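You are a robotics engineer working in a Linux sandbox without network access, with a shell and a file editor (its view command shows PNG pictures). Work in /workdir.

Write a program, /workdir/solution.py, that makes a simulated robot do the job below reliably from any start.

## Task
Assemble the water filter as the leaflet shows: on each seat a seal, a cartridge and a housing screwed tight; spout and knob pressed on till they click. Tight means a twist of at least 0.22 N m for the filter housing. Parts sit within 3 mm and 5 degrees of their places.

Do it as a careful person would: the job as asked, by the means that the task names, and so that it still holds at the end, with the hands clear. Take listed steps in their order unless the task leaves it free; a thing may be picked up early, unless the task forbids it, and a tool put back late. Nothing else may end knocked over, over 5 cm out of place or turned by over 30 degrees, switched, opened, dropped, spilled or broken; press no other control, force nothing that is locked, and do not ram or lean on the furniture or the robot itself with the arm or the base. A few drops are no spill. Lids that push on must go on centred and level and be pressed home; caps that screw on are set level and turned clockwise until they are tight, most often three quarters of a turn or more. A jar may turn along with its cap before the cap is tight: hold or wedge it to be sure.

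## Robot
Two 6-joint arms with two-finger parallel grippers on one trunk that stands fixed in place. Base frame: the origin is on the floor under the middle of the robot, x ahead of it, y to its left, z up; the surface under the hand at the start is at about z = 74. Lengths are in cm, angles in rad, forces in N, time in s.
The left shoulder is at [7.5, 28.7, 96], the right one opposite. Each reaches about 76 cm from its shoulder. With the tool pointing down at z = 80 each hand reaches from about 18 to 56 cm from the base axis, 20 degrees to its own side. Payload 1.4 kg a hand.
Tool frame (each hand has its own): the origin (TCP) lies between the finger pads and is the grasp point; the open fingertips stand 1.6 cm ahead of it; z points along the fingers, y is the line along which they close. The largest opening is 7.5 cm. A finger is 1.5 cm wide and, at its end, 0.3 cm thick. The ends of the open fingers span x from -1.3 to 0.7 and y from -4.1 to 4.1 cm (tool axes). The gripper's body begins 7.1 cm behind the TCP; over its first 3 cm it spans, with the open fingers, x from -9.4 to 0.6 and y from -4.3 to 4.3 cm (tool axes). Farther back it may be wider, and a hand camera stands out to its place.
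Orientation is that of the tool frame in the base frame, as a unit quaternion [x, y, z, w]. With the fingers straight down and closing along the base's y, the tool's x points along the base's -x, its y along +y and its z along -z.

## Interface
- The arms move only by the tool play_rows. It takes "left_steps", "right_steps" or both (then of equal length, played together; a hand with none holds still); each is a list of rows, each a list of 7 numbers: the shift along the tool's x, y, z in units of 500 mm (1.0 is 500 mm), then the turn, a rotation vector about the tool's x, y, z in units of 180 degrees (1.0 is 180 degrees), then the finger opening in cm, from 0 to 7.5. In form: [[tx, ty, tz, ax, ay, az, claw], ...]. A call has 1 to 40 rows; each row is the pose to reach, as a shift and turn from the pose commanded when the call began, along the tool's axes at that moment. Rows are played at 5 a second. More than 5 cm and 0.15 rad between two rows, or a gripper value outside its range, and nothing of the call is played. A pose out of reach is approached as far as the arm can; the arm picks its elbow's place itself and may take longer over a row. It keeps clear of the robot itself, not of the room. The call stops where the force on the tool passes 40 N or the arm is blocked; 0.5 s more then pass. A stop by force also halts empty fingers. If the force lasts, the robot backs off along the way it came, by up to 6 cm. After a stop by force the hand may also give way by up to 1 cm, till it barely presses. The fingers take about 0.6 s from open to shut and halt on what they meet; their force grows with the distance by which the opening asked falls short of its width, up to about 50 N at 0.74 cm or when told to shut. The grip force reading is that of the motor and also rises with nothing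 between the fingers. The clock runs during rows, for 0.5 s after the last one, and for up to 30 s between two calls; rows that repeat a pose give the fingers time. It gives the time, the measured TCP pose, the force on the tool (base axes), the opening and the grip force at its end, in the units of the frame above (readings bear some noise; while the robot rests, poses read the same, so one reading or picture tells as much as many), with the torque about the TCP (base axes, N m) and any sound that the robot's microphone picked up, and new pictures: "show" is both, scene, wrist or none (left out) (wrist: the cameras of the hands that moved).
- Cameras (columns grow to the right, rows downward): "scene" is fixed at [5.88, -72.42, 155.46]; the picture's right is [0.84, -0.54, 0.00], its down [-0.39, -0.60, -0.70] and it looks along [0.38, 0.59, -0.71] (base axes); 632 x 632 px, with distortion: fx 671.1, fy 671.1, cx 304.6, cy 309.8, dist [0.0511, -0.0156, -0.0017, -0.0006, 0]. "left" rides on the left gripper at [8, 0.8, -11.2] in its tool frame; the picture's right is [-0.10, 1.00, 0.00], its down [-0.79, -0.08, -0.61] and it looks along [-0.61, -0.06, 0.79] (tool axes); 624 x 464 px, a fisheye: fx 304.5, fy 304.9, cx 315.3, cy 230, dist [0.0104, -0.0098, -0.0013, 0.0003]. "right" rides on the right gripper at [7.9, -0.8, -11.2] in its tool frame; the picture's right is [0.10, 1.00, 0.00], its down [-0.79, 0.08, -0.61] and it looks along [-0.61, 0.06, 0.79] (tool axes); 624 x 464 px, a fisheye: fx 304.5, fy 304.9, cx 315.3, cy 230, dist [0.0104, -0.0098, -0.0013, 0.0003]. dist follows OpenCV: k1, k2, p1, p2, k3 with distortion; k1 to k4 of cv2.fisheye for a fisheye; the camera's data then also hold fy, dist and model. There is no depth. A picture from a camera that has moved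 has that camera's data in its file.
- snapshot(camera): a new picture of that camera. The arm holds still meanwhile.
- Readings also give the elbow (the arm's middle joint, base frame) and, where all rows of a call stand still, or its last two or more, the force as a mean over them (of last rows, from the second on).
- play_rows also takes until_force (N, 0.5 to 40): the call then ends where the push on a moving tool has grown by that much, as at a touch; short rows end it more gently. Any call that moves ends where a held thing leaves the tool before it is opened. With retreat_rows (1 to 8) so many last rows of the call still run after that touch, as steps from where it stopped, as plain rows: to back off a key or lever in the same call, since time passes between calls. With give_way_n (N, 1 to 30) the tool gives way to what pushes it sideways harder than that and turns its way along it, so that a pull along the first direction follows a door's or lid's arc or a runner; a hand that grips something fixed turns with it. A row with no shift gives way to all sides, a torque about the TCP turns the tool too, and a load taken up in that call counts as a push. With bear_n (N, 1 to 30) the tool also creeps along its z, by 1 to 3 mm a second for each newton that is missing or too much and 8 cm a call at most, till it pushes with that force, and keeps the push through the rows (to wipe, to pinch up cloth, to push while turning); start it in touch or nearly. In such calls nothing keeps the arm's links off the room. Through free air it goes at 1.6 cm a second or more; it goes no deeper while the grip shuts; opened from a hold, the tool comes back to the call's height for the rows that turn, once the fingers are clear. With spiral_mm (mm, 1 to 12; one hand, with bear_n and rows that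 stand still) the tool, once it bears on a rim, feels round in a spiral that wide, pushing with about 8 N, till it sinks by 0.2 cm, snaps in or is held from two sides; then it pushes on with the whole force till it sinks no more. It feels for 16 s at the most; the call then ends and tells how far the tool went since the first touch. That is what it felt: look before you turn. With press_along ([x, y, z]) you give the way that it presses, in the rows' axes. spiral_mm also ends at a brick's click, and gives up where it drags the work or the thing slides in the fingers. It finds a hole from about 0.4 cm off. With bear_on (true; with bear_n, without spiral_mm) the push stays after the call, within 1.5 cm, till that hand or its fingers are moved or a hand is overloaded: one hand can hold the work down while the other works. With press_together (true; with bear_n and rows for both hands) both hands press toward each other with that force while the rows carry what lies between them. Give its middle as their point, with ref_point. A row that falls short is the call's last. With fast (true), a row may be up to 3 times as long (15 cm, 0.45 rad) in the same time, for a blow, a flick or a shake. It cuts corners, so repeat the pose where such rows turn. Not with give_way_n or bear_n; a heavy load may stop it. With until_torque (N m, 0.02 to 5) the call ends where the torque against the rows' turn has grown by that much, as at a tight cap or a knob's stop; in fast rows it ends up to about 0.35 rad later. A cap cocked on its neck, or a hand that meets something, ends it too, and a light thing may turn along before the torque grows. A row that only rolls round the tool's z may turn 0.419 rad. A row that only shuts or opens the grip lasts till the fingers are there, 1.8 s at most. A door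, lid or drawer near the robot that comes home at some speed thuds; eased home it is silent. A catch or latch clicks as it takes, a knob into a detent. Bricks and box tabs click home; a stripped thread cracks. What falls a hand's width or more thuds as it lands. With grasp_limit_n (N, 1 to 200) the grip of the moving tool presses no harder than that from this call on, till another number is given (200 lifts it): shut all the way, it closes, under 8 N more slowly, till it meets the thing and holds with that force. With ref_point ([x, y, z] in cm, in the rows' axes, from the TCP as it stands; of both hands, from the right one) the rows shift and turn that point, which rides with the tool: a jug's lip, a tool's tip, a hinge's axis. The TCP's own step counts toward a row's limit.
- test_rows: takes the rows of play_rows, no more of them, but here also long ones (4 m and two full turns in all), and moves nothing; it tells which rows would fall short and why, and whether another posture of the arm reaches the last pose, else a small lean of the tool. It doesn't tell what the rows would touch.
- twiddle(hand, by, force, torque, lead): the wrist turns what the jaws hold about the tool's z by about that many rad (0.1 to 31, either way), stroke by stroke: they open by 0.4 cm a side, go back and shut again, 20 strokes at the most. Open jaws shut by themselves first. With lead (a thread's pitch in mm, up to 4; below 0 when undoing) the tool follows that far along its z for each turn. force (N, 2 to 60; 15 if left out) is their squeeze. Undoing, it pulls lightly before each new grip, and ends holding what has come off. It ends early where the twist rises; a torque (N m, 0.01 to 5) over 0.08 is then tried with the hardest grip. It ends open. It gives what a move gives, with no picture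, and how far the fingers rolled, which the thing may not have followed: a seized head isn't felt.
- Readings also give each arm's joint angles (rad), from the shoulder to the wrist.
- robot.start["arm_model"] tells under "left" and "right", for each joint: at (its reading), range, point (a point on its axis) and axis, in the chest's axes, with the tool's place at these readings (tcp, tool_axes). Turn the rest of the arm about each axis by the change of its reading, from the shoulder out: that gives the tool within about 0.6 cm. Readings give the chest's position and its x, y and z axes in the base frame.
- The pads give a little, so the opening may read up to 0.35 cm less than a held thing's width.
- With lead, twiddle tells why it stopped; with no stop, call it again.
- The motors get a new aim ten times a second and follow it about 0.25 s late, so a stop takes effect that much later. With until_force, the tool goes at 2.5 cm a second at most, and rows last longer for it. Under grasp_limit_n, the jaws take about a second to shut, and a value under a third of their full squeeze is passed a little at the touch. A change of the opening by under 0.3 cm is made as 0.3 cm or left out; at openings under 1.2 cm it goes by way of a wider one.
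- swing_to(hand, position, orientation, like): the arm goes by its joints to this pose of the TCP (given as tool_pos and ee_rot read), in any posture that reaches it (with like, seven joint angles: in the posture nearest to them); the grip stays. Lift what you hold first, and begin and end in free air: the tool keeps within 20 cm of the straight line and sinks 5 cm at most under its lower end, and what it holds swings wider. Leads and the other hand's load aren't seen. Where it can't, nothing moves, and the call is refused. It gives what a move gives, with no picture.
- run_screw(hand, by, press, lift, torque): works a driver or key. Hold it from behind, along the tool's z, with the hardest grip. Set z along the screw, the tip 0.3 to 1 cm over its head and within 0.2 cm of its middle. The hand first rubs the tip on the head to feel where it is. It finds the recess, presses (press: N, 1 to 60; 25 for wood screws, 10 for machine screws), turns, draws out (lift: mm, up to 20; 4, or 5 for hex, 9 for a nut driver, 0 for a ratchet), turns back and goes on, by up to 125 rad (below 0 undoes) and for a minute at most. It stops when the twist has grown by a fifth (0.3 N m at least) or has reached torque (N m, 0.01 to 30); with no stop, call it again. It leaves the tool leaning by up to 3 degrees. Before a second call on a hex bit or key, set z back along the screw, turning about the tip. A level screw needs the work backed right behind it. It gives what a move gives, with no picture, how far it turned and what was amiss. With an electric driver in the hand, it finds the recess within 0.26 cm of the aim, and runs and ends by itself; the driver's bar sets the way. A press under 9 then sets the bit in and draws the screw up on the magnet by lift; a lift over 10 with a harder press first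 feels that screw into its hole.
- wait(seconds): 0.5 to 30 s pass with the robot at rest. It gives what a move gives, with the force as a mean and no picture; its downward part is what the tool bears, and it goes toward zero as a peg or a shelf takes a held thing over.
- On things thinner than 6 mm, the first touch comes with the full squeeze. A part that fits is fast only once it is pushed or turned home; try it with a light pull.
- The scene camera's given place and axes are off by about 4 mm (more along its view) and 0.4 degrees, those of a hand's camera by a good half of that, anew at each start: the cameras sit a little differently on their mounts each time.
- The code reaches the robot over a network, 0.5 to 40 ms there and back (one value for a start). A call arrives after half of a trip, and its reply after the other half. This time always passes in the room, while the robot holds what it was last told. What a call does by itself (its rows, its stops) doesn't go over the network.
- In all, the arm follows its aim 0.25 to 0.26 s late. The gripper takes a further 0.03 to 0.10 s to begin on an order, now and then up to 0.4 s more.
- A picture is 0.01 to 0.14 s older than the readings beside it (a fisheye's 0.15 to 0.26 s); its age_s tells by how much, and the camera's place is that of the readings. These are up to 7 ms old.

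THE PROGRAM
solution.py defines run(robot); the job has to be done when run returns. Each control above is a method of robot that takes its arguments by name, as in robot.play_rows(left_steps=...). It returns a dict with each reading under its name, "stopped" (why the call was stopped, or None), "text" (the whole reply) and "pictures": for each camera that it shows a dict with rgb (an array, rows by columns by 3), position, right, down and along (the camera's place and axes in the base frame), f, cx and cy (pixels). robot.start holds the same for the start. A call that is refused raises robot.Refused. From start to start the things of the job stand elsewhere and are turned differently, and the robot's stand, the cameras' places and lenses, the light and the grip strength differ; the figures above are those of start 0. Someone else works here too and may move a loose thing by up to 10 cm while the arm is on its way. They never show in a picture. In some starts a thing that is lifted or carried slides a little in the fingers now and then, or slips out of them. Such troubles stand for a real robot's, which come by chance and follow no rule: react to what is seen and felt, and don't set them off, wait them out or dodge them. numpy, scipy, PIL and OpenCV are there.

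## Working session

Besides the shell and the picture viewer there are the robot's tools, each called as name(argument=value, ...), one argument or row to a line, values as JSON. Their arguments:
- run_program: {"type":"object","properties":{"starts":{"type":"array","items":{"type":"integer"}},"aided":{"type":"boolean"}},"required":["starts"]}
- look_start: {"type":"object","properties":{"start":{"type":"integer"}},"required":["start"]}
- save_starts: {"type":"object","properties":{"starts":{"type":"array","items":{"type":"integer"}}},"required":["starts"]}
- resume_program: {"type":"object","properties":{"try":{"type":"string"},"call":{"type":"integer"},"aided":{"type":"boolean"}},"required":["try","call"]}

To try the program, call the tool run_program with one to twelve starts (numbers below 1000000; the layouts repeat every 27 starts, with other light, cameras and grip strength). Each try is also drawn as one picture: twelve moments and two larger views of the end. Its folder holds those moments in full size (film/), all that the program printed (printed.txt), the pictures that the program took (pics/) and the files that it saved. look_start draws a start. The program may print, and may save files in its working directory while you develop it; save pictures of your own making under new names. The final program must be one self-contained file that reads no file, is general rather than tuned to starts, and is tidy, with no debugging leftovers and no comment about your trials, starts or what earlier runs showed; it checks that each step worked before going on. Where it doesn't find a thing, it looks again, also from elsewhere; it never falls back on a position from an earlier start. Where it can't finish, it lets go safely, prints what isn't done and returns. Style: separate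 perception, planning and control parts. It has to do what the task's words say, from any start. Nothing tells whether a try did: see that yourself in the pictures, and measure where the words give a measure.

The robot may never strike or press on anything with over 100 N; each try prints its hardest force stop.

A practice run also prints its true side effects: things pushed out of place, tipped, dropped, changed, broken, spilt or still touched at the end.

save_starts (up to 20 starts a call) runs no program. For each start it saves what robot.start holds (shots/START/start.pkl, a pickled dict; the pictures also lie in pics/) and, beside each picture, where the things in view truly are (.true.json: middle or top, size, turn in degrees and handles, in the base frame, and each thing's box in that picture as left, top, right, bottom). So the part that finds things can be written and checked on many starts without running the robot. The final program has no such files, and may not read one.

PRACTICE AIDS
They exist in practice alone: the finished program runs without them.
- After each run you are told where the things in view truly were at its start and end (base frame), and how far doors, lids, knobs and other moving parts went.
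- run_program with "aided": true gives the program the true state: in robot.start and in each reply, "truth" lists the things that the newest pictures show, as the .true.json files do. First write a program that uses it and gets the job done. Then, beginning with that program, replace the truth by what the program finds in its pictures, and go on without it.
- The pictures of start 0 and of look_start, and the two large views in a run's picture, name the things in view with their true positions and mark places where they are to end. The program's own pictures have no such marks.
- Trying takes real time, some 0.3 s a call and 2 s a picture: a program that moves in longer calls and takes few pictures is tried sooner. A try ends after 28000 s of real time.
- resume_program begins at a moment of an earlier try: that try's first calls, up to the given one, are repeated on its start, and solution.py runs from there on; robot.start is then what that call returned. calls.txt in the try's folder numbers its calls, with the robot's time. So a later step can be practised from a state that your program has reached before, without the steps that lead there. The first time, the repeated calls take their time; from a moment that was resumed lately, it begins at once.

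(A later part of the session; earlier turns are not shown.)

View /workdir/v/a.png

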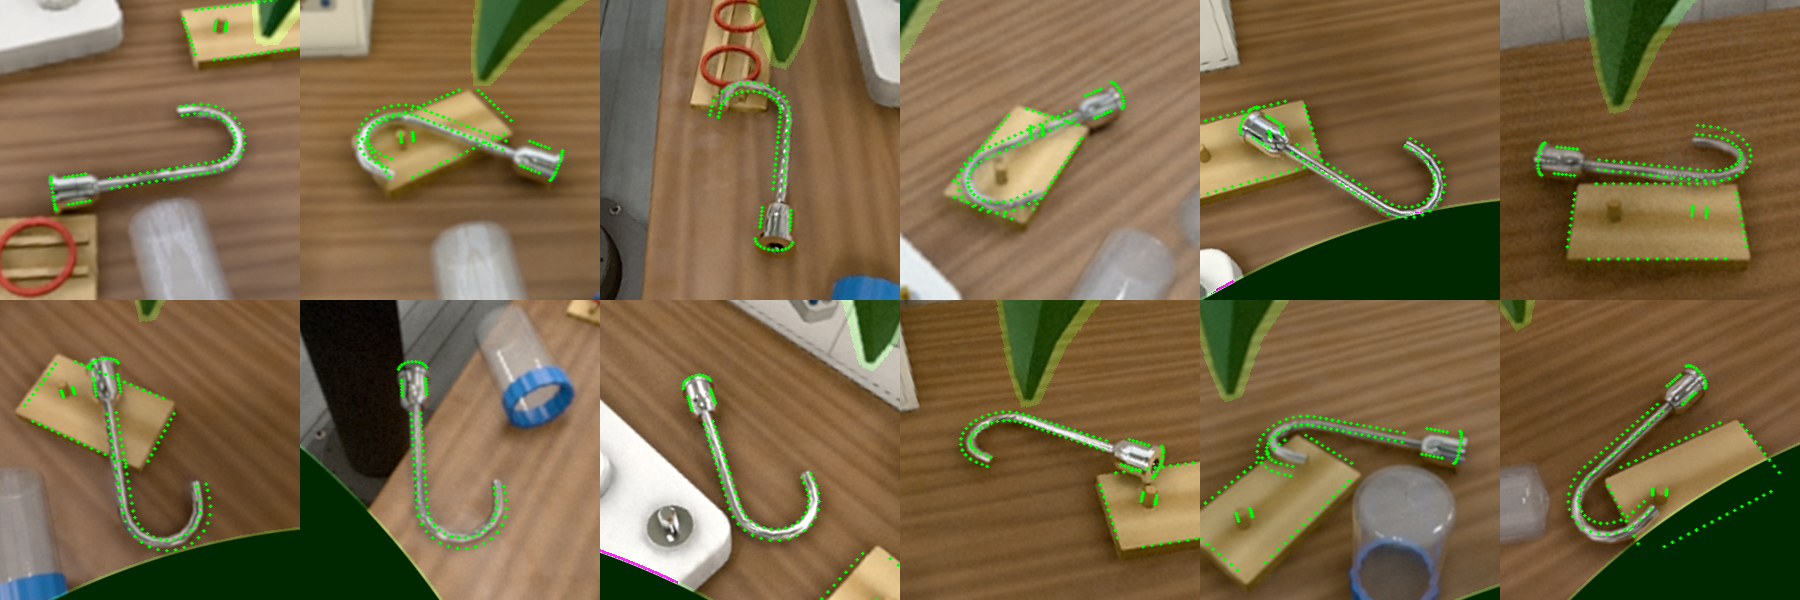

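```bash
cd /workdir && ls -la . src dev && wc -l src/* && cat src/a_geometry.py src/b_arm.py
```

```text
.:
total 80
drwxr-xr-x  9 agent agent  4096 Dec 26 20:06 .
drwxr-xr-x 22 root  root   4096 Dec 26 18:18 ..
drwxr-xr-x  3 agent agent  4096 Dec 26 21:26 dev
-rw-r--r--  1 agent agent   789 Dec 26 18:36 kin0.py
-rw-r--r--  1 agent agent   827 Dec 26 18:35 mont.py
drwxr-xr-x  2 agent agent  4096 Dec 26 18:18 pics
drwxr-xr-x 38 agent agent  4096 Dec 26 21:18 runs
drwxr-xr-x 42 agent agent  4096 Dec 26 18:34 shots
-rw-r--r--  1 agent agent   118 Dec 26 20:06 show.sh
-rw-r--r--  1 agent agent 16870 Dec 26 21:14 solution.py
drwxr-xr-x  2 agent agent  4096 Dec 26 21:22 src
drwxr-xr-x  3 agent agent  4096 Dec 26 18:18 start0
-rw-r--r--  1 agent agent  1079 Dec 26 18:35 truth.py
drwxr-xr-x  2 agent agent  4096 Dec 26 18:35 v
-rw-r--r--  1 agent agent    92 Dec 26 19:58 xb.sh

dev:
total 456
drwxr-xr-x 3 agent agent   4096 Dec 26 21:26 .
drwxr-xr-x 9 agent agent   4096 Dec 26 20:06 ..
drwxr-xr-x 2 agent agent   4096 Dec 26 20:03 __pycache__
-rw-r--r-- 1 agent agent    860 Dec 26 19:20 an.py
-rw-r--r-- 1 agent agent   2712 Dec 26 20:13 an2.py
-rw-r--r-- 1 agent agent   1512 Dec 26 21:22 an3.py
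-rw-r--r-- 1 agent agent   2413 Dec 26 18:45 ba0.py
-rw-r--r-- 1 agent agent   1866 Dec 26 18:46 ba1.py
-rw-r--r-- 1 agent agent    585 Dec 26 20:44 bl.py
-rw-r--r-- 1 agent agent 203377 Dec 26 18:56 cal1.pkl
-rw-r--r-- 1 agent agent   1126 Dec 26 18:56 cal1.py
-rw-r--r-- 1 agent agent   1861 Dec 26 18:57 cal2.py
-rw-r--r-- 1 agent agent   1927 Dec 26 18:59 cal3.py
-rw-r--r-- 1 agent agent   1752 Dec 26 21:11 col.py
-rw-r--r-- 1 agent agent    551 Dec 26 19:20 crop.py
-rw-r--r-- 1 agent agent   2972 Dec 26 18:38 ctl0.py
-rw-r--r-- 1 agent agent   2248 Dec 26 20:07 dims.py
-rw-r--r-- 1 agent agent   6354 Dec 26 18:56 edge0.py
-rw-r--r-- 1 agent agent   1759 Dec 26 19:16 fake.py
-rw-r--r-- 1 agent agent   2314 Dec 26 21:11 fing.py
-rw-r--r-- 1 agent agent    768 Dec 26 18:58 fr1.py
-rw-r--r-- 1 agent agent    771 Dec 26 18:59 gv.py
-rw-r--r-- 1 agent agent    712 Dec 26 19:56 hv.py
-rw-r--r-- 1 agent agent    965 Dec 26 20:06 hv2.py
-rw-r--r-- 1 agent agent    472 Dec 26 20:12 hv3.py
-rw-r--r-- 1 agent agent   2030 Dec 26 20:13 hv4.py
-rw-r--r-- 1 agent agent    766 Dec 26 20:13 hv5.py
-rw-r--r-- 1 agent agent    701 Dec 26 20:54 hv6.py
-rw-r--r-- 1 agent agent    239 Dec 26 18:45 io0.py
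-rw-r--r-- 1 agent agent   2301 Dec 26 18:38 kin.py
-rw-r--r-- 1 agent agent    892 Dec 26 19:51 lay.py
-rw-r--r-- 1 agent agent    827 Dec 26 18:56 mont.py
-rw-r--r-- 1 agent agent    828 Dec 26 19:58 p1.py
-rw-r--r-- 1 agent agent   1113 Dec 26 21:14 rec.py
-rw-r--r-- 1 agent agent   1007 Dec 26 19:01 st1.py
-rw-r--r-- 1 agent agent   1155 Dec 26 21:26 sv1.py
-rw-r--r-- 1 agent agent   1361 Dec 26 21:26 sv2.py
-rw-r--r-- 1 agent agent   1079 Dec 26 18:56 truth.py
-rw-r--r-- 1 agent agent    829 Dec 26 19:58 tw.py
-rw-r--r-- 1 agent agent   1409 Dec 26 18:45 vis0.py
-rw-r--r-- 1 agent agent   1063 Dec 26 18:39 x1.py
-rw-r--r-- 1 agent agent   1632 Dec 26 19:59 x10.py
-rw-r--r-- 1 agent agent   1171 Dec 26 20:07 x11.py
-rw-r--r-- 1 agent agent    805 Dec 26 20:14 x12.py
-rw-r--r-- 1 agent agent    833 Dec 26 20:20 x13.py
-rw-r--r-- 1 agent agent   1960 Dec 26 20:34 x14.py
-rw-r--r-- 1 agent agent   1526 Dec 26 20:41 x15.py
-rw-r--r-- 1 agent agent   1048 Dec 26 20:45 x16.py
-rw-r--r-- 1 agent agent    688 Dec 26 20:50 x17.py
-rw-r--r-- 1 agent agent   1867 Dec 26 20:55 x18.py
-rw-r--r-- 1 agent agent   1260 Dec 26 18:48 x2.py
-rw-r--r-- 1 agent agent   1704 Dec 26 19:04 x3.py
-rw-r--r-- 1 agent agent   1304 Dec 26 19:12 x4.py
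-rw-r--r-- 1 agent agent    931 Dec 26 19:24 x5.py
-rw-r--r-- 1 agent agent   1212 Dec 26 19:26 x6.py
-rw-r--r-- 1 agent agent    836 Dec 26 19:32 x7.py
-rw-r--r-- 1 agent agent   1912 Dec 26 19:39 x8.py
-rw-r--r-- 1 agent agent   3463 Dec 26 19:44 x9.py
-rw-r--r-- 1 agent agent   8965 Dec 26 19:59 xlib.py
-rw-r--r-- 1 agent agent   7664 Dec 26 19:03 xvis.py
-rw-r--r-- 1 agent agent    632 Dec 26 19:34 zoom.py

src:
total 84
drwxr-xr-x 2 agent agent  4096 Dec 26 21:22 .
drwxr-xr-x 9 agent agent  4096 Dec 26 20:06 ..
-rw-r--r-- 1 agent agent  3662 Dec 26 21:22 a_geometry.py
-rw-r--r-- 1 agent agent  6259 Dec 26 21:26 b_arm.py
-rw-r--r-- 1 agent agent  8745 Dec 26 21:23 c1_parts.py
-rw-r--r-- 1 agent agent 10378 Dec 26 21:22 c2_kinds.py
-rw-r--r-- 1 agent agent 10643 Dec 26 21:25 d1_vision.py
-rw-r--r-- 1 agent agent 14463 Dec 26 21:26 d2_find.py
-rw-r--r-- 1 agent agent  3703 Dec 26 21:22 e_plan.py
-rw-r--r-- 1 agent agent  4191 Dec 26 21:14 h_control.py
  138 src/a_geometry.py
  137 src/b_arm.py
  199 src/c1_parts.py
  237 src/c2_kinds.py
  198 src/d1_vision.py
  287 src/d2_find.py
   71 src/e_plan.py
   94 src/h_control.py
 1361 total
"""Assembles the water filter: three seals, three cartridges, three housings, knob and spout.

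The program has five parts: geometry, models (parts and arms), perception, planning and control,
followed by the task that ties them together. Lengths are in cm, angles in rad, forces in N.
"""
import itertools
from dataclasses import dataclass
from functools import cached_property, partial

import cv2
import numpy as np
from scipy.ndimage import gaussian_filter1d
from scipy.spatial.transform import Rotation

cv2.setNumThreads(1)


class Mishap(Exception):
    """Something did not go as planned; the step may be tried again."""


# ======================================================================================
# Geometry
# ======================================================================================

X, Y, Z = np.eye(3)
DOWN = np.diag([-1.0, 1.0, -1.0])
DEG = np.pi / 180


def norm(v):
    return np.linalg.norm(v, axis=-1)


def unit(v):
    v = np.asarray(v, float)
    return v / (norm(v)[..., None] + 1e-12)


def dot(a, b):
    return (a * b).sum(-1)


def wrap(angle):
    return (angle + np.pi) % (2 * np.pi) - np.pi


def heading(v):
    return np.arctan2(v[..., 1], v[..., 0])


def angle_between(a, b):
    return np.arctan2(norm(np.cross(a, b)), dot(a, b))


def rot(vector):
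    return Rotation.from_rotvec(vector).as_matrix()


def rotvec(matrix):
    return Rotation.from_matrix(matrix).as_rotvec()


def axis_rot(axis, angle):
    """Rotation matrices about coordinate axis 0, 1 or 2, for an array of angles."""
    c, s = np.cos(angle), np.sin(angle)
    i, j = (axis + 1) % 3, (axis + 2) % 3
    R = np.zeros(np.shape(angle) + (3, 3))
    R[..., axis, axis] = 1
    R[..., i, i], R[..., i, j], R[..., j, i], R[..., j, j] = c, -s, s, c
    return R


def rx(angle):
    return axis_rot(0, angle)


def ry(angle):
    return axis_rot(1, angle)


def rz(angle):
    return axis_rot(2, angle)


def turn_onto(a, b):
    """The shortest rotation that takes direction a to direction b."""
    axis = np.cross(a, b)
    if norm(axis) < 1e-9:
        return np.eye(3) if a @ b > 0 else rot(np.pi * unit(np.cross(a, [0.6, 0.8, 0.1])))
    return rot(unit(axis) * angle_between(a, b))


def pose(R=np.eye(3), p=(0, 0, 0)):
    R, p = np.asarray(R, float), np.asarray(p, float)
    T = np.zeros(np.broadcast_shapes(R.shape[:-2], p.shape[:-1]) + (4, 4))
    T[..., :3, :3], T[..., :3, 3], T[..., 3, 3] = R, p, 1
    return T


def inv(T):
    R = np.swapaxes(T[..., :3, :3], -1, -2)
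    return pose(R, -(R @ T[..., :3, 3:])[..., 0])


def apply(T, points):
    """Points (n x 3) moved by a pose, or by each of an array of poses."""
    moved = np.asarray(points, float) @ np.swapaxes(T[..., :3, :3], -1, -2)
    return moved + (T[:3, 3] if T.ndim == 2 else T[..., None, :3, 3])


def shifted(T, shift):
    return pose(T[..., :3, :3], T[..., :3, 3] + shift)


def turned(T, R, centre):
    """The pose T after the rotation R about a fixed point."""
    return pose(R, centre - R @ centre) @ T


def gap(A, B):
    """Distance and angle between two poses."""
    return norm(A[:3, 3] - B[:3, 3]), norm(rotvec(A[:3, :3].T @ B[:3, :3]))


def between(A, B, steps):
    """Evenly spaced poses from A (left out) to B."""
    t = np.arange(1, steps + 1)[:, None] / steps
    turn = rot(t * rotvec(B[:3, :3] @ A[:3, :3].T))
    return pose(turn @ A[:3, :3], A[:3, 3] + t * (B[:3, 3] - A[:3, 3]))


def gauss_newton(residual, x, rounds=4):
    for _ in range(rounds):
        r = residual(x)
        J = np.array([(residual(x + 1e-5 * e) - r) / 1e-5 for e in np.eye(len(x))]).T
        x = x - np.linalg.lstsq(J, r, rcond=None)[0]
    return x


# ======================================================================================
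# Model of an arm
# ======================================================================================

SIDES = ("left", "right")
JOINT_AXES = (2, 1, 1, 1, 0, 2)
STIFFNESS = np.array([80.0, 80, 80, 10, 10, 10])                 # N m / rad
DEAD_BAND = np.array([0.17, 0.45, 0.45, 0.3, 0.28, 0.28]) * DEG  # joint friction over stiffness
WIDEST = 7.5
WRIST_TO_TCP = np.array([-4.4, 0, -16.63])


class Chain:
    """Closed-form kinematics. At zero the upper arm is upright, the forearm level, the tool down."""

    def __init__(self, origin, stretch=np.zeros(4)):
        self.origin = np.asarray(origin, float)
        self.shoulder, self.upper, self.fore, self.wrist = np.array([2, 26.4, 24.5, 7.4]) + stretch

    def frames(self, q):
        """The frames of the six links and of the tool."""
        q = np.asarray(q, float)
        links = (0 * X, self.shoulder * X, self.upper * Z, self.fore * X + 6 * Z, -self.wrist * Z, 0 * X)
        R, p, frames = np.eye(3), self.origin, []
        for j, link in enumerate(links):
            p = p + R @ link
            R = R @ axis_rot(JOINT_AXES[j], q[..., j])
            frames.append(pose(R, p))
        return frames + [pose(R @ DOWN, p + R @ WRIST_TO_TCP)]

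    def tool(self, q):
        return self.frames(q)[-1]

    def joints(self, T):
        """Joint angles for tool poses, and the reach (cm) that is left over."""
        R = T[..., :3, :3] @ DOWN
        w = T[..., :3, 3] - R @ WRIST_TO_TCP - self.origin
        pan = np.arctan2(w[..., 1], w[..., 0])
        R = rz(-pan) @ R
        pitch = np.arctan2(R[..., 0, 2], R[..., 2, 2])
        yaw = np.arcsin(np.clip(-R[..., 1, 2], -1, 1))
        roll = np.arctan2(R[..., 1, 0], R[..., 1, 1])
        x = np.hypot(w[..., 0], w[..., 1]) - self.shoulder + self.wrist * np.sin(pitch)
        z = w[..., 2] + self.wrist * np.cos(pitch)
        a, b, d = self.upper, np.hypot(self.fore, 6), np.hypot(x, z)
        bend = np.arccos(np.clip((d * d - a * a - b * b) / (2 * a * b), -1, 1))
        shoulder = np.arctan2(x, z) - np.arctan2(b * np.sin(bend), a + b * np.cos(bend))
        elbow = bend - np.arctan2(self.fore, 6)
        return np.stack([pan, shoulder, elbow, pitch - shoulder - elbow, yaw, roll], -1), a + b - d

    def jacobian(self, q, point):
        """Speed (m) of a point on the tool and turn of the tool, for each joint."""
        frames = self.frames(q)
        axes = np.array([frames[j][:3, JOINT_AXES[j]] for j in range(6)])
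        levers = np.array([point - frames[j][:3, 3] for j in range(6)]) / 100
        return np.c_[np.cross(axes, levers), axes].T


class ArmModel:
    """An arm as its motors read it and as it truly is; the difference is calibrated from pictures."""

    # joint offsets, sag of shoulder and wrist, place of the arm, link lengths, camera mount
    PRIOR = np.r_[np.zeros(6), 0.5 * DEG, 0.5 * DEG, np.zeros(13)]
    SPREAD = np.r_[np.array([2, 1.5, 1.5, 3, 3, 3, 0.4, 0.3]) * DEG, 0.3, 0.3, 0.3,
                   [0.12] * 4, [0.2 * DEG] * 3, [0.05] * 3]

    def __init__(self, start, side):
        used = [0, 1, 3, 4, 5, 6]
        self.side, self.used = side, used
        self.sign = np.array([-1.0, 1, 1, 1, 1, 1] if side == "left" else [1.0, 1, 1, 1, -1, -1])
        self.zero = np.array([0, 0, 1, 1, 1, 0]) * np.pi / 2
        limits = (np.array(start["arm_model"][side]["range"])[used] - self.zero[:, None]) * self.sign[:, None]
        self.low, self.high = limits.min(1), limits.max(1)
        self.nominal = Chain(np.array(start["arm_model"][side]["point"][0]) * [1, 1, 0] + start["chest position"])
        self.mount = inv(self.read_pose(start)) @ camera_pose(start["pictures"][side])
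        self.sightings = []       # motor angles, the filter base's pose in the camera's frame, its weight
        self.set_parameters(self.PRIOR)

    def set_parameters(self, x):
        self.parameters = x
        self.true = Chain(self.nominal.origin + x[8:11], x[11:15])

    def error(self, q):
        """How far the true joint angles lie from the motors' readings."""
        x = self.parameters
        e = np.broadcast_to(x[:6], q.shape).copy()
        e[..., 1] += x[6] * np.sin(q[..., 1])
        e[..., 3] -= x[7] * np.sin(q[..., 1] + q[..., 2] + q[..., 3])
        return e

    def read_joints(self, reading):
        return (np.array(reading[self.side + "_joint angles"])[self.used] - self.zero) * self.sign

    def read_pose(self, reading):
        """The tool's pose as the motors have it."""
        return pose(self.nominal.tool(self.read_joints(reading))[:3, :3], reading[self.side + "_tool_pos"])

    def motor_state(self, reading):
        """Motor angles, refined by the tool's position, which is read more finely than they are."""
        q = self.read_joints(reading)
        T = self.nominal.tool(q)
        J = self.nominal.jacobian(q, T[:3, 3])[:3]
        miss = (np.array(reading[self.side + "_tool_pos"]) - T[:3, 3]) / 100
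        return q + J.T @ np.linalg.solve(J @ J.T + 0.02 * np.eye(3), miss)

    def frames(self, q):
        return self.true.frames(q + self.error(q))

    def tool(self, q):
        return self.frames(q)[-1]

    def solve(self, T):
        """Motor angles that truly bring the tool to T, and their margin to the arm's limits (rad)."""
        q, spare = self.true.joints(T)
        q = q - self.error(q)
        margin = np.minimum(q - self.low, self.high - q).min(-1)
        return q, np.minimum(margin, spare / 6)

    def camera(self, q):
        x = self.parameters
        return self.tool(q) @ self.mount @ pose(rot(x[15:18]), x[18:21])

    def misses(self, base):
        """How far each sighting puts the filter base from where it is, measured by that sighting's noise."""
        if not self.sightings:
            return np.zeros((0, 6))
        q, seen, weight = map(np.array, zip(*self.sightings))
        seen = self.camera(q) @ seen
        e = np.c_[rotvec(seen[:, :3, :3] @ base[:3, :3].T), seen[:, :3, 3] - base[:3, 3]]
        return (weight @ e[..., None])[..., 0]


def camera_pose(picture):
    u, _, v = np.linalg.svd(np.c_[picture["right"], picture["down"], picture["along"]])
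    return pose(u @ v, picture["position"])
```

```bash
cd /workdir && cat src/c1_parts.py src/c2_kinds.py
```

```text
# ======================================================================================
# Models of the parts. A part's frame has its origin in the face that is set down on the
# filter base, and z up. The base's frame has x toward the tap end.
# ======================================================================================

TABLE = 74.0
BASE_LEVEL, DECK, NECK_TOP, PEG_TOP = TABLE + 0.5, 3.1, 4.5, 6.1
NECK_RADIUS, PEG_RADIUS = 2.31, 0.59
SEATS = (-11.5, -2.7, 6.1)
KNOB_STEM, SPOUT_STUB = np.array([13.5, -3.03, 4.85]), np.array([13.5, 2.26, 5.6])
SEAL_INNER, SEAL_OUTER, SEAL_HEIGHT = 2.4, 2.85, 0.5
BEND, HOLDER_PEG = np.array([3.0, 0, 12.6]), np.array([-3.0, 0, 3])
SEEN, WOOD, FOREIGN, TIMBER, RED, ORANGE, BLUE, BLACK, PALE, GREY = 2 ** np.arange(10, dtype=np.uint16)

# For each sort of edge: a mix of red, green and blue that is higher inside, whether its sign is
# to be trusted, the least slope that counts and how far off (pixels) it may be found.
EDGES = {
    "deck": (0, 0, 1, True, 12, 1), "foot": (-0.4, 0, 1, True, 4, 1), "dot": (0, 0, -1, True, 8, 1),
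    "shade": (-0.3, -0.5, -0.2, True, 2, 1), "any": (0.3, 0.5, 0.2, False, 3, 1), "brass": (1, 1, -2, True, 12, 1),
    "red": (1, -1.8, 0, True, 8, 1), "blue": (-1, 0, 1, True, 7, 1), "orange": (1, 0, -2, True, 9, 1),
    "black": (-0.6, -0.4, 0, True, 5, 1), "white": (0, 0.3, 0.7, False, 4, 1), "clear": (-0.55, 0, 1, True, 2, 2),
    "collar": (-1, 0, 1, True, 5, 3.5), "chrome": (-0.5, 0.5, 0.5, False, 4, 1.3),
    "timber": (0.4, 0.6, 0, True, 4, 1), "finger": (-0.6, -0.3, -0.1, True, 5, 1),
}


@dataclass
class Outline:
    """Points on the outline of a thing, the outline's direction there and the way out of the thing."""
    points: np.ndarray
    tangents: np.ndarray
    outward: np.ndarray
    sorts: np.ndarray

    def __getitem__(self, keep):
        return Outline(self.points[keep], self.tangents[keep], self.outward[keep], self.sorts[keep])

    def moved(self, T):
        return Outline(apply(T, self.points), self.tangents @ T[:3, :3].T, self.outward @ T[:3, :3].T, self.sorts)

    @cached_property
    def table(self):
        return np.array([EDGES[sort] for sort in self.sorts], np.float32).reshape(-1, 6)

    def facing(self, eye):
        return self[dot(eye - self.points, self.outward) > 0]


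def edge(sort, points, tangents, outward):
    points, tangents, outward = np.broadcast_arrays(points, tangents, outward)
    return Outline(points, tangents, outward, np.full(len(points), sort))


def joined(outlines):
    return Outline(*[np.concatenate([getattr(o, name) for o in outlines])
                     for name in ("points", "tangents", "outward", "sorts")])


def segment(sort, a, b, count, outward):
    t = 0.1 + 0.8 * (np.arange(count)[:, None] + 0.5) / count
    return edge(sort, a + t * (b - a), unit(b - a), outward)


def spokes(count):
    return rz(np.arange(count) * 2 * np.pi / count) @ X


def circle(sort, centre, radius, count):
    out = spokes(count)
    return edge(sort, centre + radius * out, np.cross(Z, out), out)


def swept(sort, eye, spine, out, width, low, high, fillet, inner=False):
    """Outline of a rounded section, `width` deep, that is swept along a level curve."""
    tangents = np.cross(Z, out)
    normal = unit(np.cross(tangents, spine + (low + high) / 2 * Z - eye))
    normal *= np.where((dot(normal, out) > 0) != inner, 1, -1)[:, None]
    points = spine - (width - fillet if inner else fillet) * out + fillet * normal
    points[:, 2] += np.where(normal[:, 2] > 0, high - fillet, low + fillet)
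    return edge(sort, points, tangents, normal)


def rims(sort, eye, radius, low, high, fillet, count, wall=None):
    """Outline of the ends of a cylinder or, with a wall, of the hole in it."""
    out = spokes(count)
    return swept(sort, eye, radius * out, out, wall, low, high, fillet, wall is not None)


def flanks(sort, eye, centre, radius, low, high, count):
    """The two straight sides of an upright cylinder."""
    way = (eye - centre)[:2]
    spread = np.arccos(min(radius / norm(way), 1))
    out = rz(np.arctan2(way[1], way[0]) + np.repeat([spread, -spread], count)) @ X
    heights = np.tile(np.linspace(low, high, count), 2)[:, None]
    return edge(sort, centre * [1, 1, 0] + radius * out + heights * Z, Z, out)


def deck_border():
    """Points round the base's body, and the way out at each."""
    points, outs = [], []
    for quarter in range(4):
        a, b, count = (16.5, 5.5, 18) if quarter % 2 == 0 else (5.5, 16.5, 58)
        along = ((np.arange(count) + 0.5) / count * 2 - 1)[:, None] * (b - 1.87)
        corner = rz((np.arange(6) + 0.5) * np.pi / 12) @ X
        R = rz(quarter * np.pi / 2).T
        points += [(a * X + along * Y) @ R, (1.87 * corner + [a - 1.87, b - 1.87, 0]) @ R]
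        outs += [np.tile(X, (count, 1)) @ R, corner @ R]
    return np.vstack(points), np.vstack(outs)


DECK_BORDER = deck_border()


def base_body_outline(eye):
    border, out = DECK_BORDER
    near = dot(eye - border, out) > 0
    return joined([swept("deck", eye, border, out, 0, 0, DECK, 0.3)[~near],
                   edge("foot", border, np.cross(Z, out), out - Z)[near]]
                  + [circle("dot", np.array([x, -4.2, DECK]), 0.7, 14) for x in SEATS])


def deck_outline(eye):
    border, out = DECK_BORDER
    return edge("deck", border - 0.1 * out + (DECK - 0.1) * Z, np.cross(Z, out), out)


def base_outline(eye):
    pieces = [base_body_outline(eye), flanks("brass", eye, KNOB_STEM, 0.37, 4.0, 4.6, 4)]
    for x in SEATS:
        pieces += [circle("shade", x * X + DECK * Z, NECK_RADIUS, 30).facing(eye),
                   flanks("any", eye, x * X, PEG_RADIUS, NECK_TOP + 0.3, PEG_TOP - 0.4, 4)]
    return joined(pieces)


def seal_outline(eye):
    return joined([rims("red", eye, SEAL_OUTER, 0, SEAL_HEIGHT, 0.12, 48),
                   rims("red", eye, SEAL_OUTER, 0, SEAL_HEIGHT, 0.12, 40, SEAL_OUTER - SEAL_INNER)])


def cartridge_outline(colour, eye):
    return joined([rims(colour, eye, 1.9, 0.3 * (colour == "orange"), 7.5, 0.3, 40),
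                   flanks(colour, eye, 0 * X, 1.84, 0.8, 6.4, 14)])


def knob_outline(eye):
    return joined([rims("blue", eye, 1.37, 0, 1.9, 0.12, 40), flanks("blue", eye, 0 * X, 1.37, 0.3, 1.6, 6)])


def housing_outline(eye):
    out = spokes(40)
    near = dot(eye - 2.8 * out, out) > 0
    mouth = edge("blue", 2.81 * out, np.cross(Z, out), -Z)
    sort, radius = ("collar", 2.6) if eye[2] > 2.5 else ("blue", 2.81)
    shoulder = edge(sort, radius * out + 1.6 * Z, np.cross(Z, out), Z)
    dome = rims("clear", eye, 2.59, 1.6, 9.7, 0.55, 24)
    return joined([mouth[near | (eye[2] < 0)], shoulder[near], flanks("blue", eye, 0 * X, 2.83, 0.2, 1.4, 5),
                   flanks("clear", eye, 0 * X, 2.6, 2.8, 8.8, 10), dome[dome.points[:, 2] > 5]])


def spout_spine():
    """Points along the middle of the spout's tube, and its direction at each."""
    turn = ry(np.linspace(0, np.pi, 17))
    points = [np.linspace(4.4, 12, 14)[:, None] * Z, BEND - 3 * turn @ X, [[6, 0, 12], [6, 0, 11.5]]]
    return np.vstack(points), np.vstack([np.tile(Z, (14, 1)), turn @ Z, [-Z, -Z]])


SPOUT_SPINE = spout_spine()


def spout_outline(eye):
    spine, way = SPOUT_SPINE
    side = unit(np.cross(way, spine - eye))
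    flange = rims("chrome", eye, 1.27, 0, 0.5, 0.05, 24)
    return joined([edge("chrome", spine + 0.38 * s * side, way, s * side) for s in (1, -1)]
                  + [flanks("chrome", eye, 0 * X, 1.03, 1.0, 2.6, 6), flange[flange.points[:, 2] < 0.25]])


def board_outline(length, width, eye):
    corners = np.array([[1, 1], [-1, 1], [-1, -1], [1, -1], [1, 1]]) @ [X * length / 2, Y * width / 2] + Z
    return joined([segment("timber", a, b, int(norm(b - a) * 1.3), np.cross(unit(b - a), Z))
                   for a, b in itertools.pairwise(corners)])


def holder_outline(eye):
    return joined([board_outline(12, 7, eye), flanks("shade", eye, HOLDER_PEG, 0.5, 1.2, 2.2, 5)])


def finger_outline(hand, eye):
    """The wide open fingers and their rack, in the tool's frame; `hand` is 1 for left, -1 for right."""
    rim = np.array([[-4.1, 3.94, -2.24], [-0.75, 3.79, 1.66], [0.51, 3.81, 1.71], [0.53, 4.08, 1.76],
                    [0.52, 4.58, -0.99], [0.51, 6.04, -4.45], [0.96, 5.92, -5.58]])
    rack = np.array([[0.65, 0.6, -6.34], [0.64, 3, -6.33], [0.6, 0.24, -6.5], [0.01, 0.25, -7.11]]) * [1, hand, 1]
    pieces = [segment("finger", *rack[:2], 10, Z), segment("finger", *rack[2:], 4, -hand * Y)]
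    for mirror in ([1, 1, 1], [1, -1, 1]):
        pieces += [segment("finger", a * mirror, b * mirror, count, out * mirror)
                   for a, b, count, out in zip(rim, rim[1:], (16, 4, 3, 10, 12, 5), (-Y, -Y, Z, Y, Y, Y))]
    return joined(pieces)


@dataclass
class Solid:
    """An upright box with rounded upright edges, or only its wall. A cylinder is one, too."""
    frame: np.ndarray
    half: np.ndarray
    corner: float = 0.0
    wall: float = 0.0

    def moved(self, T):
        return Solid(T @ self.frame, self.half, self.corner, self.wall)

    def distance(self, points):
        p = abs((points - self.frame[:3, 3]) @ self.frame[:3, :3]) - self.half
        x, y, z = p[..., 0] + self.corner, p[..., 1] + self.corner, p[..., 2]
        side = np.hypot(np.maximum(x, 0), np.maximum(y, 0)) + np.minimum(np.maximum(x, y), 0) - self.corner
        if self.wall:
            side = abs(side + self.wall / 2) - self.wall / 2
        return np.hypot(np.maximum(side, 0), np.maximum(z, 0)) + np.minimum(np.maximum(side, z), 0)

    def surface(self, margin):
        """Points round the solid, a margin outside it."""
        out = spokes(12) @ rz(np.pi / 12)
        ring = np.sign(out) * (self.half - self.corner) + (self.corner + margin) * out
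        ring = np.vstack([ring + t * (np.roll(ring, 1, 0) - ring) for t in (0, 1 / 3, 2 / 3)])
        heights = np.linspace(-1, 1, 2 + int(self.half[2] / 3)) * (self.half[2] + margin)
        return apply(self.frame, (ring + heights[:, None, None] * Z).reshape(-1, 3))


def box(x, y, z, corner=0.0):
    spans = np.array([x, y, z], float)
    return Solid(pose(p=spans.mean(1)), np.ptp(spans, axis=1) / 2, corner)


def cylinder(radius, low, high, centre=0 * X, wall=0.0):
    middle = [centre[0], centre[1], (low + high) / 2]
    return Solid(pose(p=middle), np.array([radius, radius, (high - low) / 2]), radius, wall)


def rod(radius, a, b):
    return cylinder(radius, 0, norm(b - a)).moved(pose(turn_onto(Z, unit(b - a)), a))


def balls(radius, points):
    points = np.asarray(points, float).reshape(-1, 3)
    return np.c_[points, np.full(len(points), radius)]


def column(radius, low, high):
    """Balls that fill a cylinder."""
    size = min(radius / 2, (high - low) / 2)
    heights = np.linspace(low + size, high - size, 1 + int((high - low) / size / 2))
    return balls(size, (radius - size) * spokes(8) + heights[:, None, None] * Z)


@dataclass
class Grasps:
    """Ways to hold a part: the tool's pose in the part's frame, the openings and a price for each."""
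    poses: np.ndarray
    width: np.ndarray
    opening: np.ndarray
    price: np.ndarray

    def __getitem__(self, keep):
        return Grasps(self.poses[keep], self.width[keep], self.opening[keep], self.price[keep])


def grasps(rows):
    return Grasps(*map(np.array, zip(*rows)))


def across(height, lean, depth, turn=0):
    """The tool's pose when it leans by an angle and its fingertips reach past a point on the axis."""
    return pose(rz(turn * DEG) @ ry(-lean * DEG) @ DOWN, height * Z) @ pose(p=(depth - 1.6) * Z)


def pinch(lean, side, below):
    """The tool's pose at a seal's wall, with the lower corner of the fingertips below its underside."""
    corner = [0.3 * np.sign(lean), side * 2.68, -below]
    return pose(ry(-lean * DEG) @ DOWN, corner) @ pose(p=[-0.65 * np.sign(lean), 0, -1.6])


LEANS = (-135, -120, -105, -90, -75, -60, -45, -30, -15, 0, 10, 20, 30, 38, 45, 52, 60, 68, 75, 82, 90, 105, 120, 135)


@dataclass(eq=False)
class Kind:
    """All that is known of a sort of thing."""
    name: str
    outline: object           # gives the outline as seen from an eye
    solids: list
    paints: list              # colours, each with the solids that show it
    rests: tuple = (pose(),)  # its poses at rest on a level surface at height 0
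    balls: np.ndarray = None
    grasps: Grasps = None
    squeeze: float = 30.0
    round: bool = False       # a turn about its z changes nothing
    floors: tuple = (0,)      # heights above the table at which it may rest

    @cached_property
    def centre(self):
        points = np.vstack([solid.surface(0) for solid in self.solids])
        return (points.min(0) + points.max(0)) / 2


def lying(radius):
    return pose(ry(np.pi / 2), radius * Z)


def cartridge(name, colour):
    body = [cylinder(1.9, 0, 7.5)]
    return Kind(name + " cartridge", partial(cartridge_outline, name), body, [(colour, body)],
                (pose(), lying(1.9)), column(1.9, 0, 7.5),
                grasps((across(height, lean, 1.2), 3.7, 5.8, 0.2 * (height < 6) + abs(lean) / 150)
                       for height in (6, 4.5) for lean in LEANS), round=True)


def seal():
    ring = [cylinder(SEAL_OUTER, 0, SEAL_HEIGHT, wall=SEAL_OUTER - SEAL_INNER)]
    return Kind("seal", seal_outline, ring, [(RED, ring)], (pose(),), balls(0.3, 2.63 * spokes(16) + 0.25 * Z),
                grasps((pinch(lean, side, below), 0.47, 1.3, abs(lean - 10) / 100 + 1.5 * (below < 0))
                       for lean in (-10, 10, 20, 30, 38, 45, 52, 58) for side in (1, -1) for below in (0.35, -0.08)),
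                squeeze=12, round=True, floors=(1.6, 0, 4.2))


def housing():
    collar, body = cylinder(2.85, 0, 1.6), cylinder(2.7, 1.6, 9.9)
    return Kind("housing", housing_outline, [collar, body], [(BLUE, [collar]), (GREY, [body])],
                (lying(2.8), pose()), column(2.85, 0, 10),
                grasps((across(height, lean, 1.3), 5.54, opening, abs(height - 7) / 15 + (opening < 7) / 2)
                       for height in (7.8, 6.3, 4.5) for lean in LEANS for opening in (7.4, 6.4)), round=True)


def knob():
    body = [cylinder(1.38, 0, 1.9)]
    return Kind("knob", knob_outline, body, [(BLUE, body)], (pose(), lying(1.38)), column(1.38, 0, 1.9),
                grasps((across(1.25, lean, 0.45), 2.68, 4.6, abs(lean - 10) / 100) for lean in LEANS), round=True)


def spout():
    tube = [rod(0.45, a, b) for a, b in itertools.pairwise(SPOUT_SPINE[0][[0, 14, 18, 22, 26, 30, 32]])]
    socket = [cylinder(1.45, 0, 0.5), cylinder(1.25, 0, 3.2), cylinder(0.8, 3.2, 4.4)]
    return Kind("spout", spout_outline, socket + tube, [(GREY, socket[:2]), (GREY, tube)],
                tuple(pose(ry(93.5 * DEG) @ rz(side * np.pi / 2), 1.4 * Z) for side in (1, -1)),
                np.vstack([balls(1.3, np.array([[1.2], [2.6]]) * Z), balls(0.55, SPOUT_SPINE[0][::2])]),
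                grasps((across(height, lean, 1.0, turn), 0.78, 3.0, abs(lean - 60) / 100 + (height > 6) / 4)
                       for height in (5.3, 6.6) for lean in (45, 52, 60, 68, 75) for turn in (90, -90)),
                squeeze=200, floors=(0, 1))


def filter_base():
    body = box((-16.5, 16.5), (-5.5, 5.5), (-0.5, DECK), 1.87)
    fittings = [rod(0.8, np.array([-18.5, 0, 1.5]), 1.5 * Z - 16 * X), cylinder(0.4, DECK, KNOB_STEM[2], KNOB_STEM),
                cylinder(0.5, DECK, SPOUT_STUB[2], SPOUT_STUB)]
    seats = [cylinder(radius, DECK, top, x * X) for x in SEATS
             for radius, top in ((NECK_RADIUS, NECK_TOP), (PEG_RADIUS, PEG_TOP))]
    return Kind("filter base", base_outline, [body] + fittings + seats, [(PALE, [body])], (pose(p=0.5 * Z),))


def board(name, outline, length, fittings):
    plate = box((-length / 2, length / 2), (-3.5, 3.5), (0, 1))
    return Kind(name, outline, [plate] + fittings, [(TIMBER, [plate])])


SEAL, HOUSING, KNOB, SPOUT, BASE = seal(), housing(), knob(), spout(), filter_base()
CARTRIDGES = (cartridge("white", PALE), cartridge("black", BLACK), cartridge("orange", ORANGE))
SEAL_REST = board("seal rest", partial(board_outline, 25, 7), 25,
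                  [box((-12.5, 12.5), sorted((0.95 * side, 1.48 * side)), (0, 1.6)) for side in (1, -1)])
HOLDER = board("spout holder", holder_outline, 12, [cylinder(0.55, 0, HOLDER_PEG[2], HOLDER_PEG)])
INVENTORY = {HOUSING: 3, **dict.fromkeys(CARTRIDGES, 1), KNOB: 1, SEAL: 3, SPOUT: 1, SEAL_REST: 1, HOLDER: 1}
FURNITURE = [box((-100, 200), (-200, 200), (0, TABLE)), box((-50, 16.5), (-45, 45), (0, 88.5)), cylinder(8, 88, 170)]


@dataclass(eq=False)
class Thing:
    kind: Kind
    pose: np.ndarray
    fixed: bool = False       # it has its place on the filter base

    @property
    def centre(self):
        return apply(self.pose, self.kind.centre)

    @property
    def solids(self):
        return [solid.moved(self.pose) for solid in self.kind.solids]


class World:
    """What is known of the table and of the things on it."""

    def __init__(self, base):
        self.base = Thing(BASE, base, fixed=True)
        self.things = [self.base]
        self.walls = list(FURNITURE)
        self.bare = np.zeros((0, 3))      # points of the table with no unknown thing near them

    def of(self, kind):
        return [thing for thing in self.things if thing.kind is kind]

    def loose(self, kind):
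        return [thing for thing in self.of(kind) if not thing.fixed]

    def solids(self, *without):
        return self.walls + [solid for thing in self.things if thing not in without for solid in thing.solids]

    def move_base(self, base):
        move = base @ inv(self.base.pose)
        for thing in self.things:
            if thing.fixed:
                thing.pose = move @ thing.pose


def clearance(points, radii, solids, limit=3.0):
    """How far each ball stays from the nearest solid, up to a limit."""
    flat = points.reshape(-1, 3)
    radii = np.broadcast_to(radii, points.shape[:-1]).ravel()
    least = np.full(len(flat), float(limit))
    low, high = (flat.T - radii - limit).copy(), (flat.T + radii + limit).copy()
    lowest, highest = low.min(1, initial=np.inf), high.max(1, initial=-np.inf)
    for solid in solids:
        extent, middle = abs(solid.frame[:3, :3]) @ solid.half, solid.frame[:3, 3]
        if (lowest < middle + extent).all() and (highest > middle - extent).all():
            near = np.flatnonzero(((low < (middle + extent)[:, None]) & (high > (middle - extent)[:, None])).all(0))
            least[near] = np.minimum(least[near], solid.distance(flat[near]) - radii[near])
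    return least.reshape(points.shape[:-1])


def arm_solids(model, q):
    """A generous hull of a whole arm."""
    frames = model.frames(q)
    joints = [frames[0][:3, 3] - 7 * Z, frames[1][:3, 3], frames[2][:3, 3], apply(frames[2], [6, 0, 6]),
              frames[3][:3, 3], apply(frames[-1], [-4.4, 0, -14])]
    hand = [box((-10, 1.5), (-6.5, 6.5), (-17, -5)), box((-5, 1), (-5.5, 5.5), (-5, 2)), box((0, 11), (-2, 2), (-14, -9))]
    return ([rod(5, a - 3 * unit(b - a), b + 3 * unit(b - a)) for a, b in itertools.pairwise(joints)]
            + [solid.moved(frames[-1]) for solid in hand])
```

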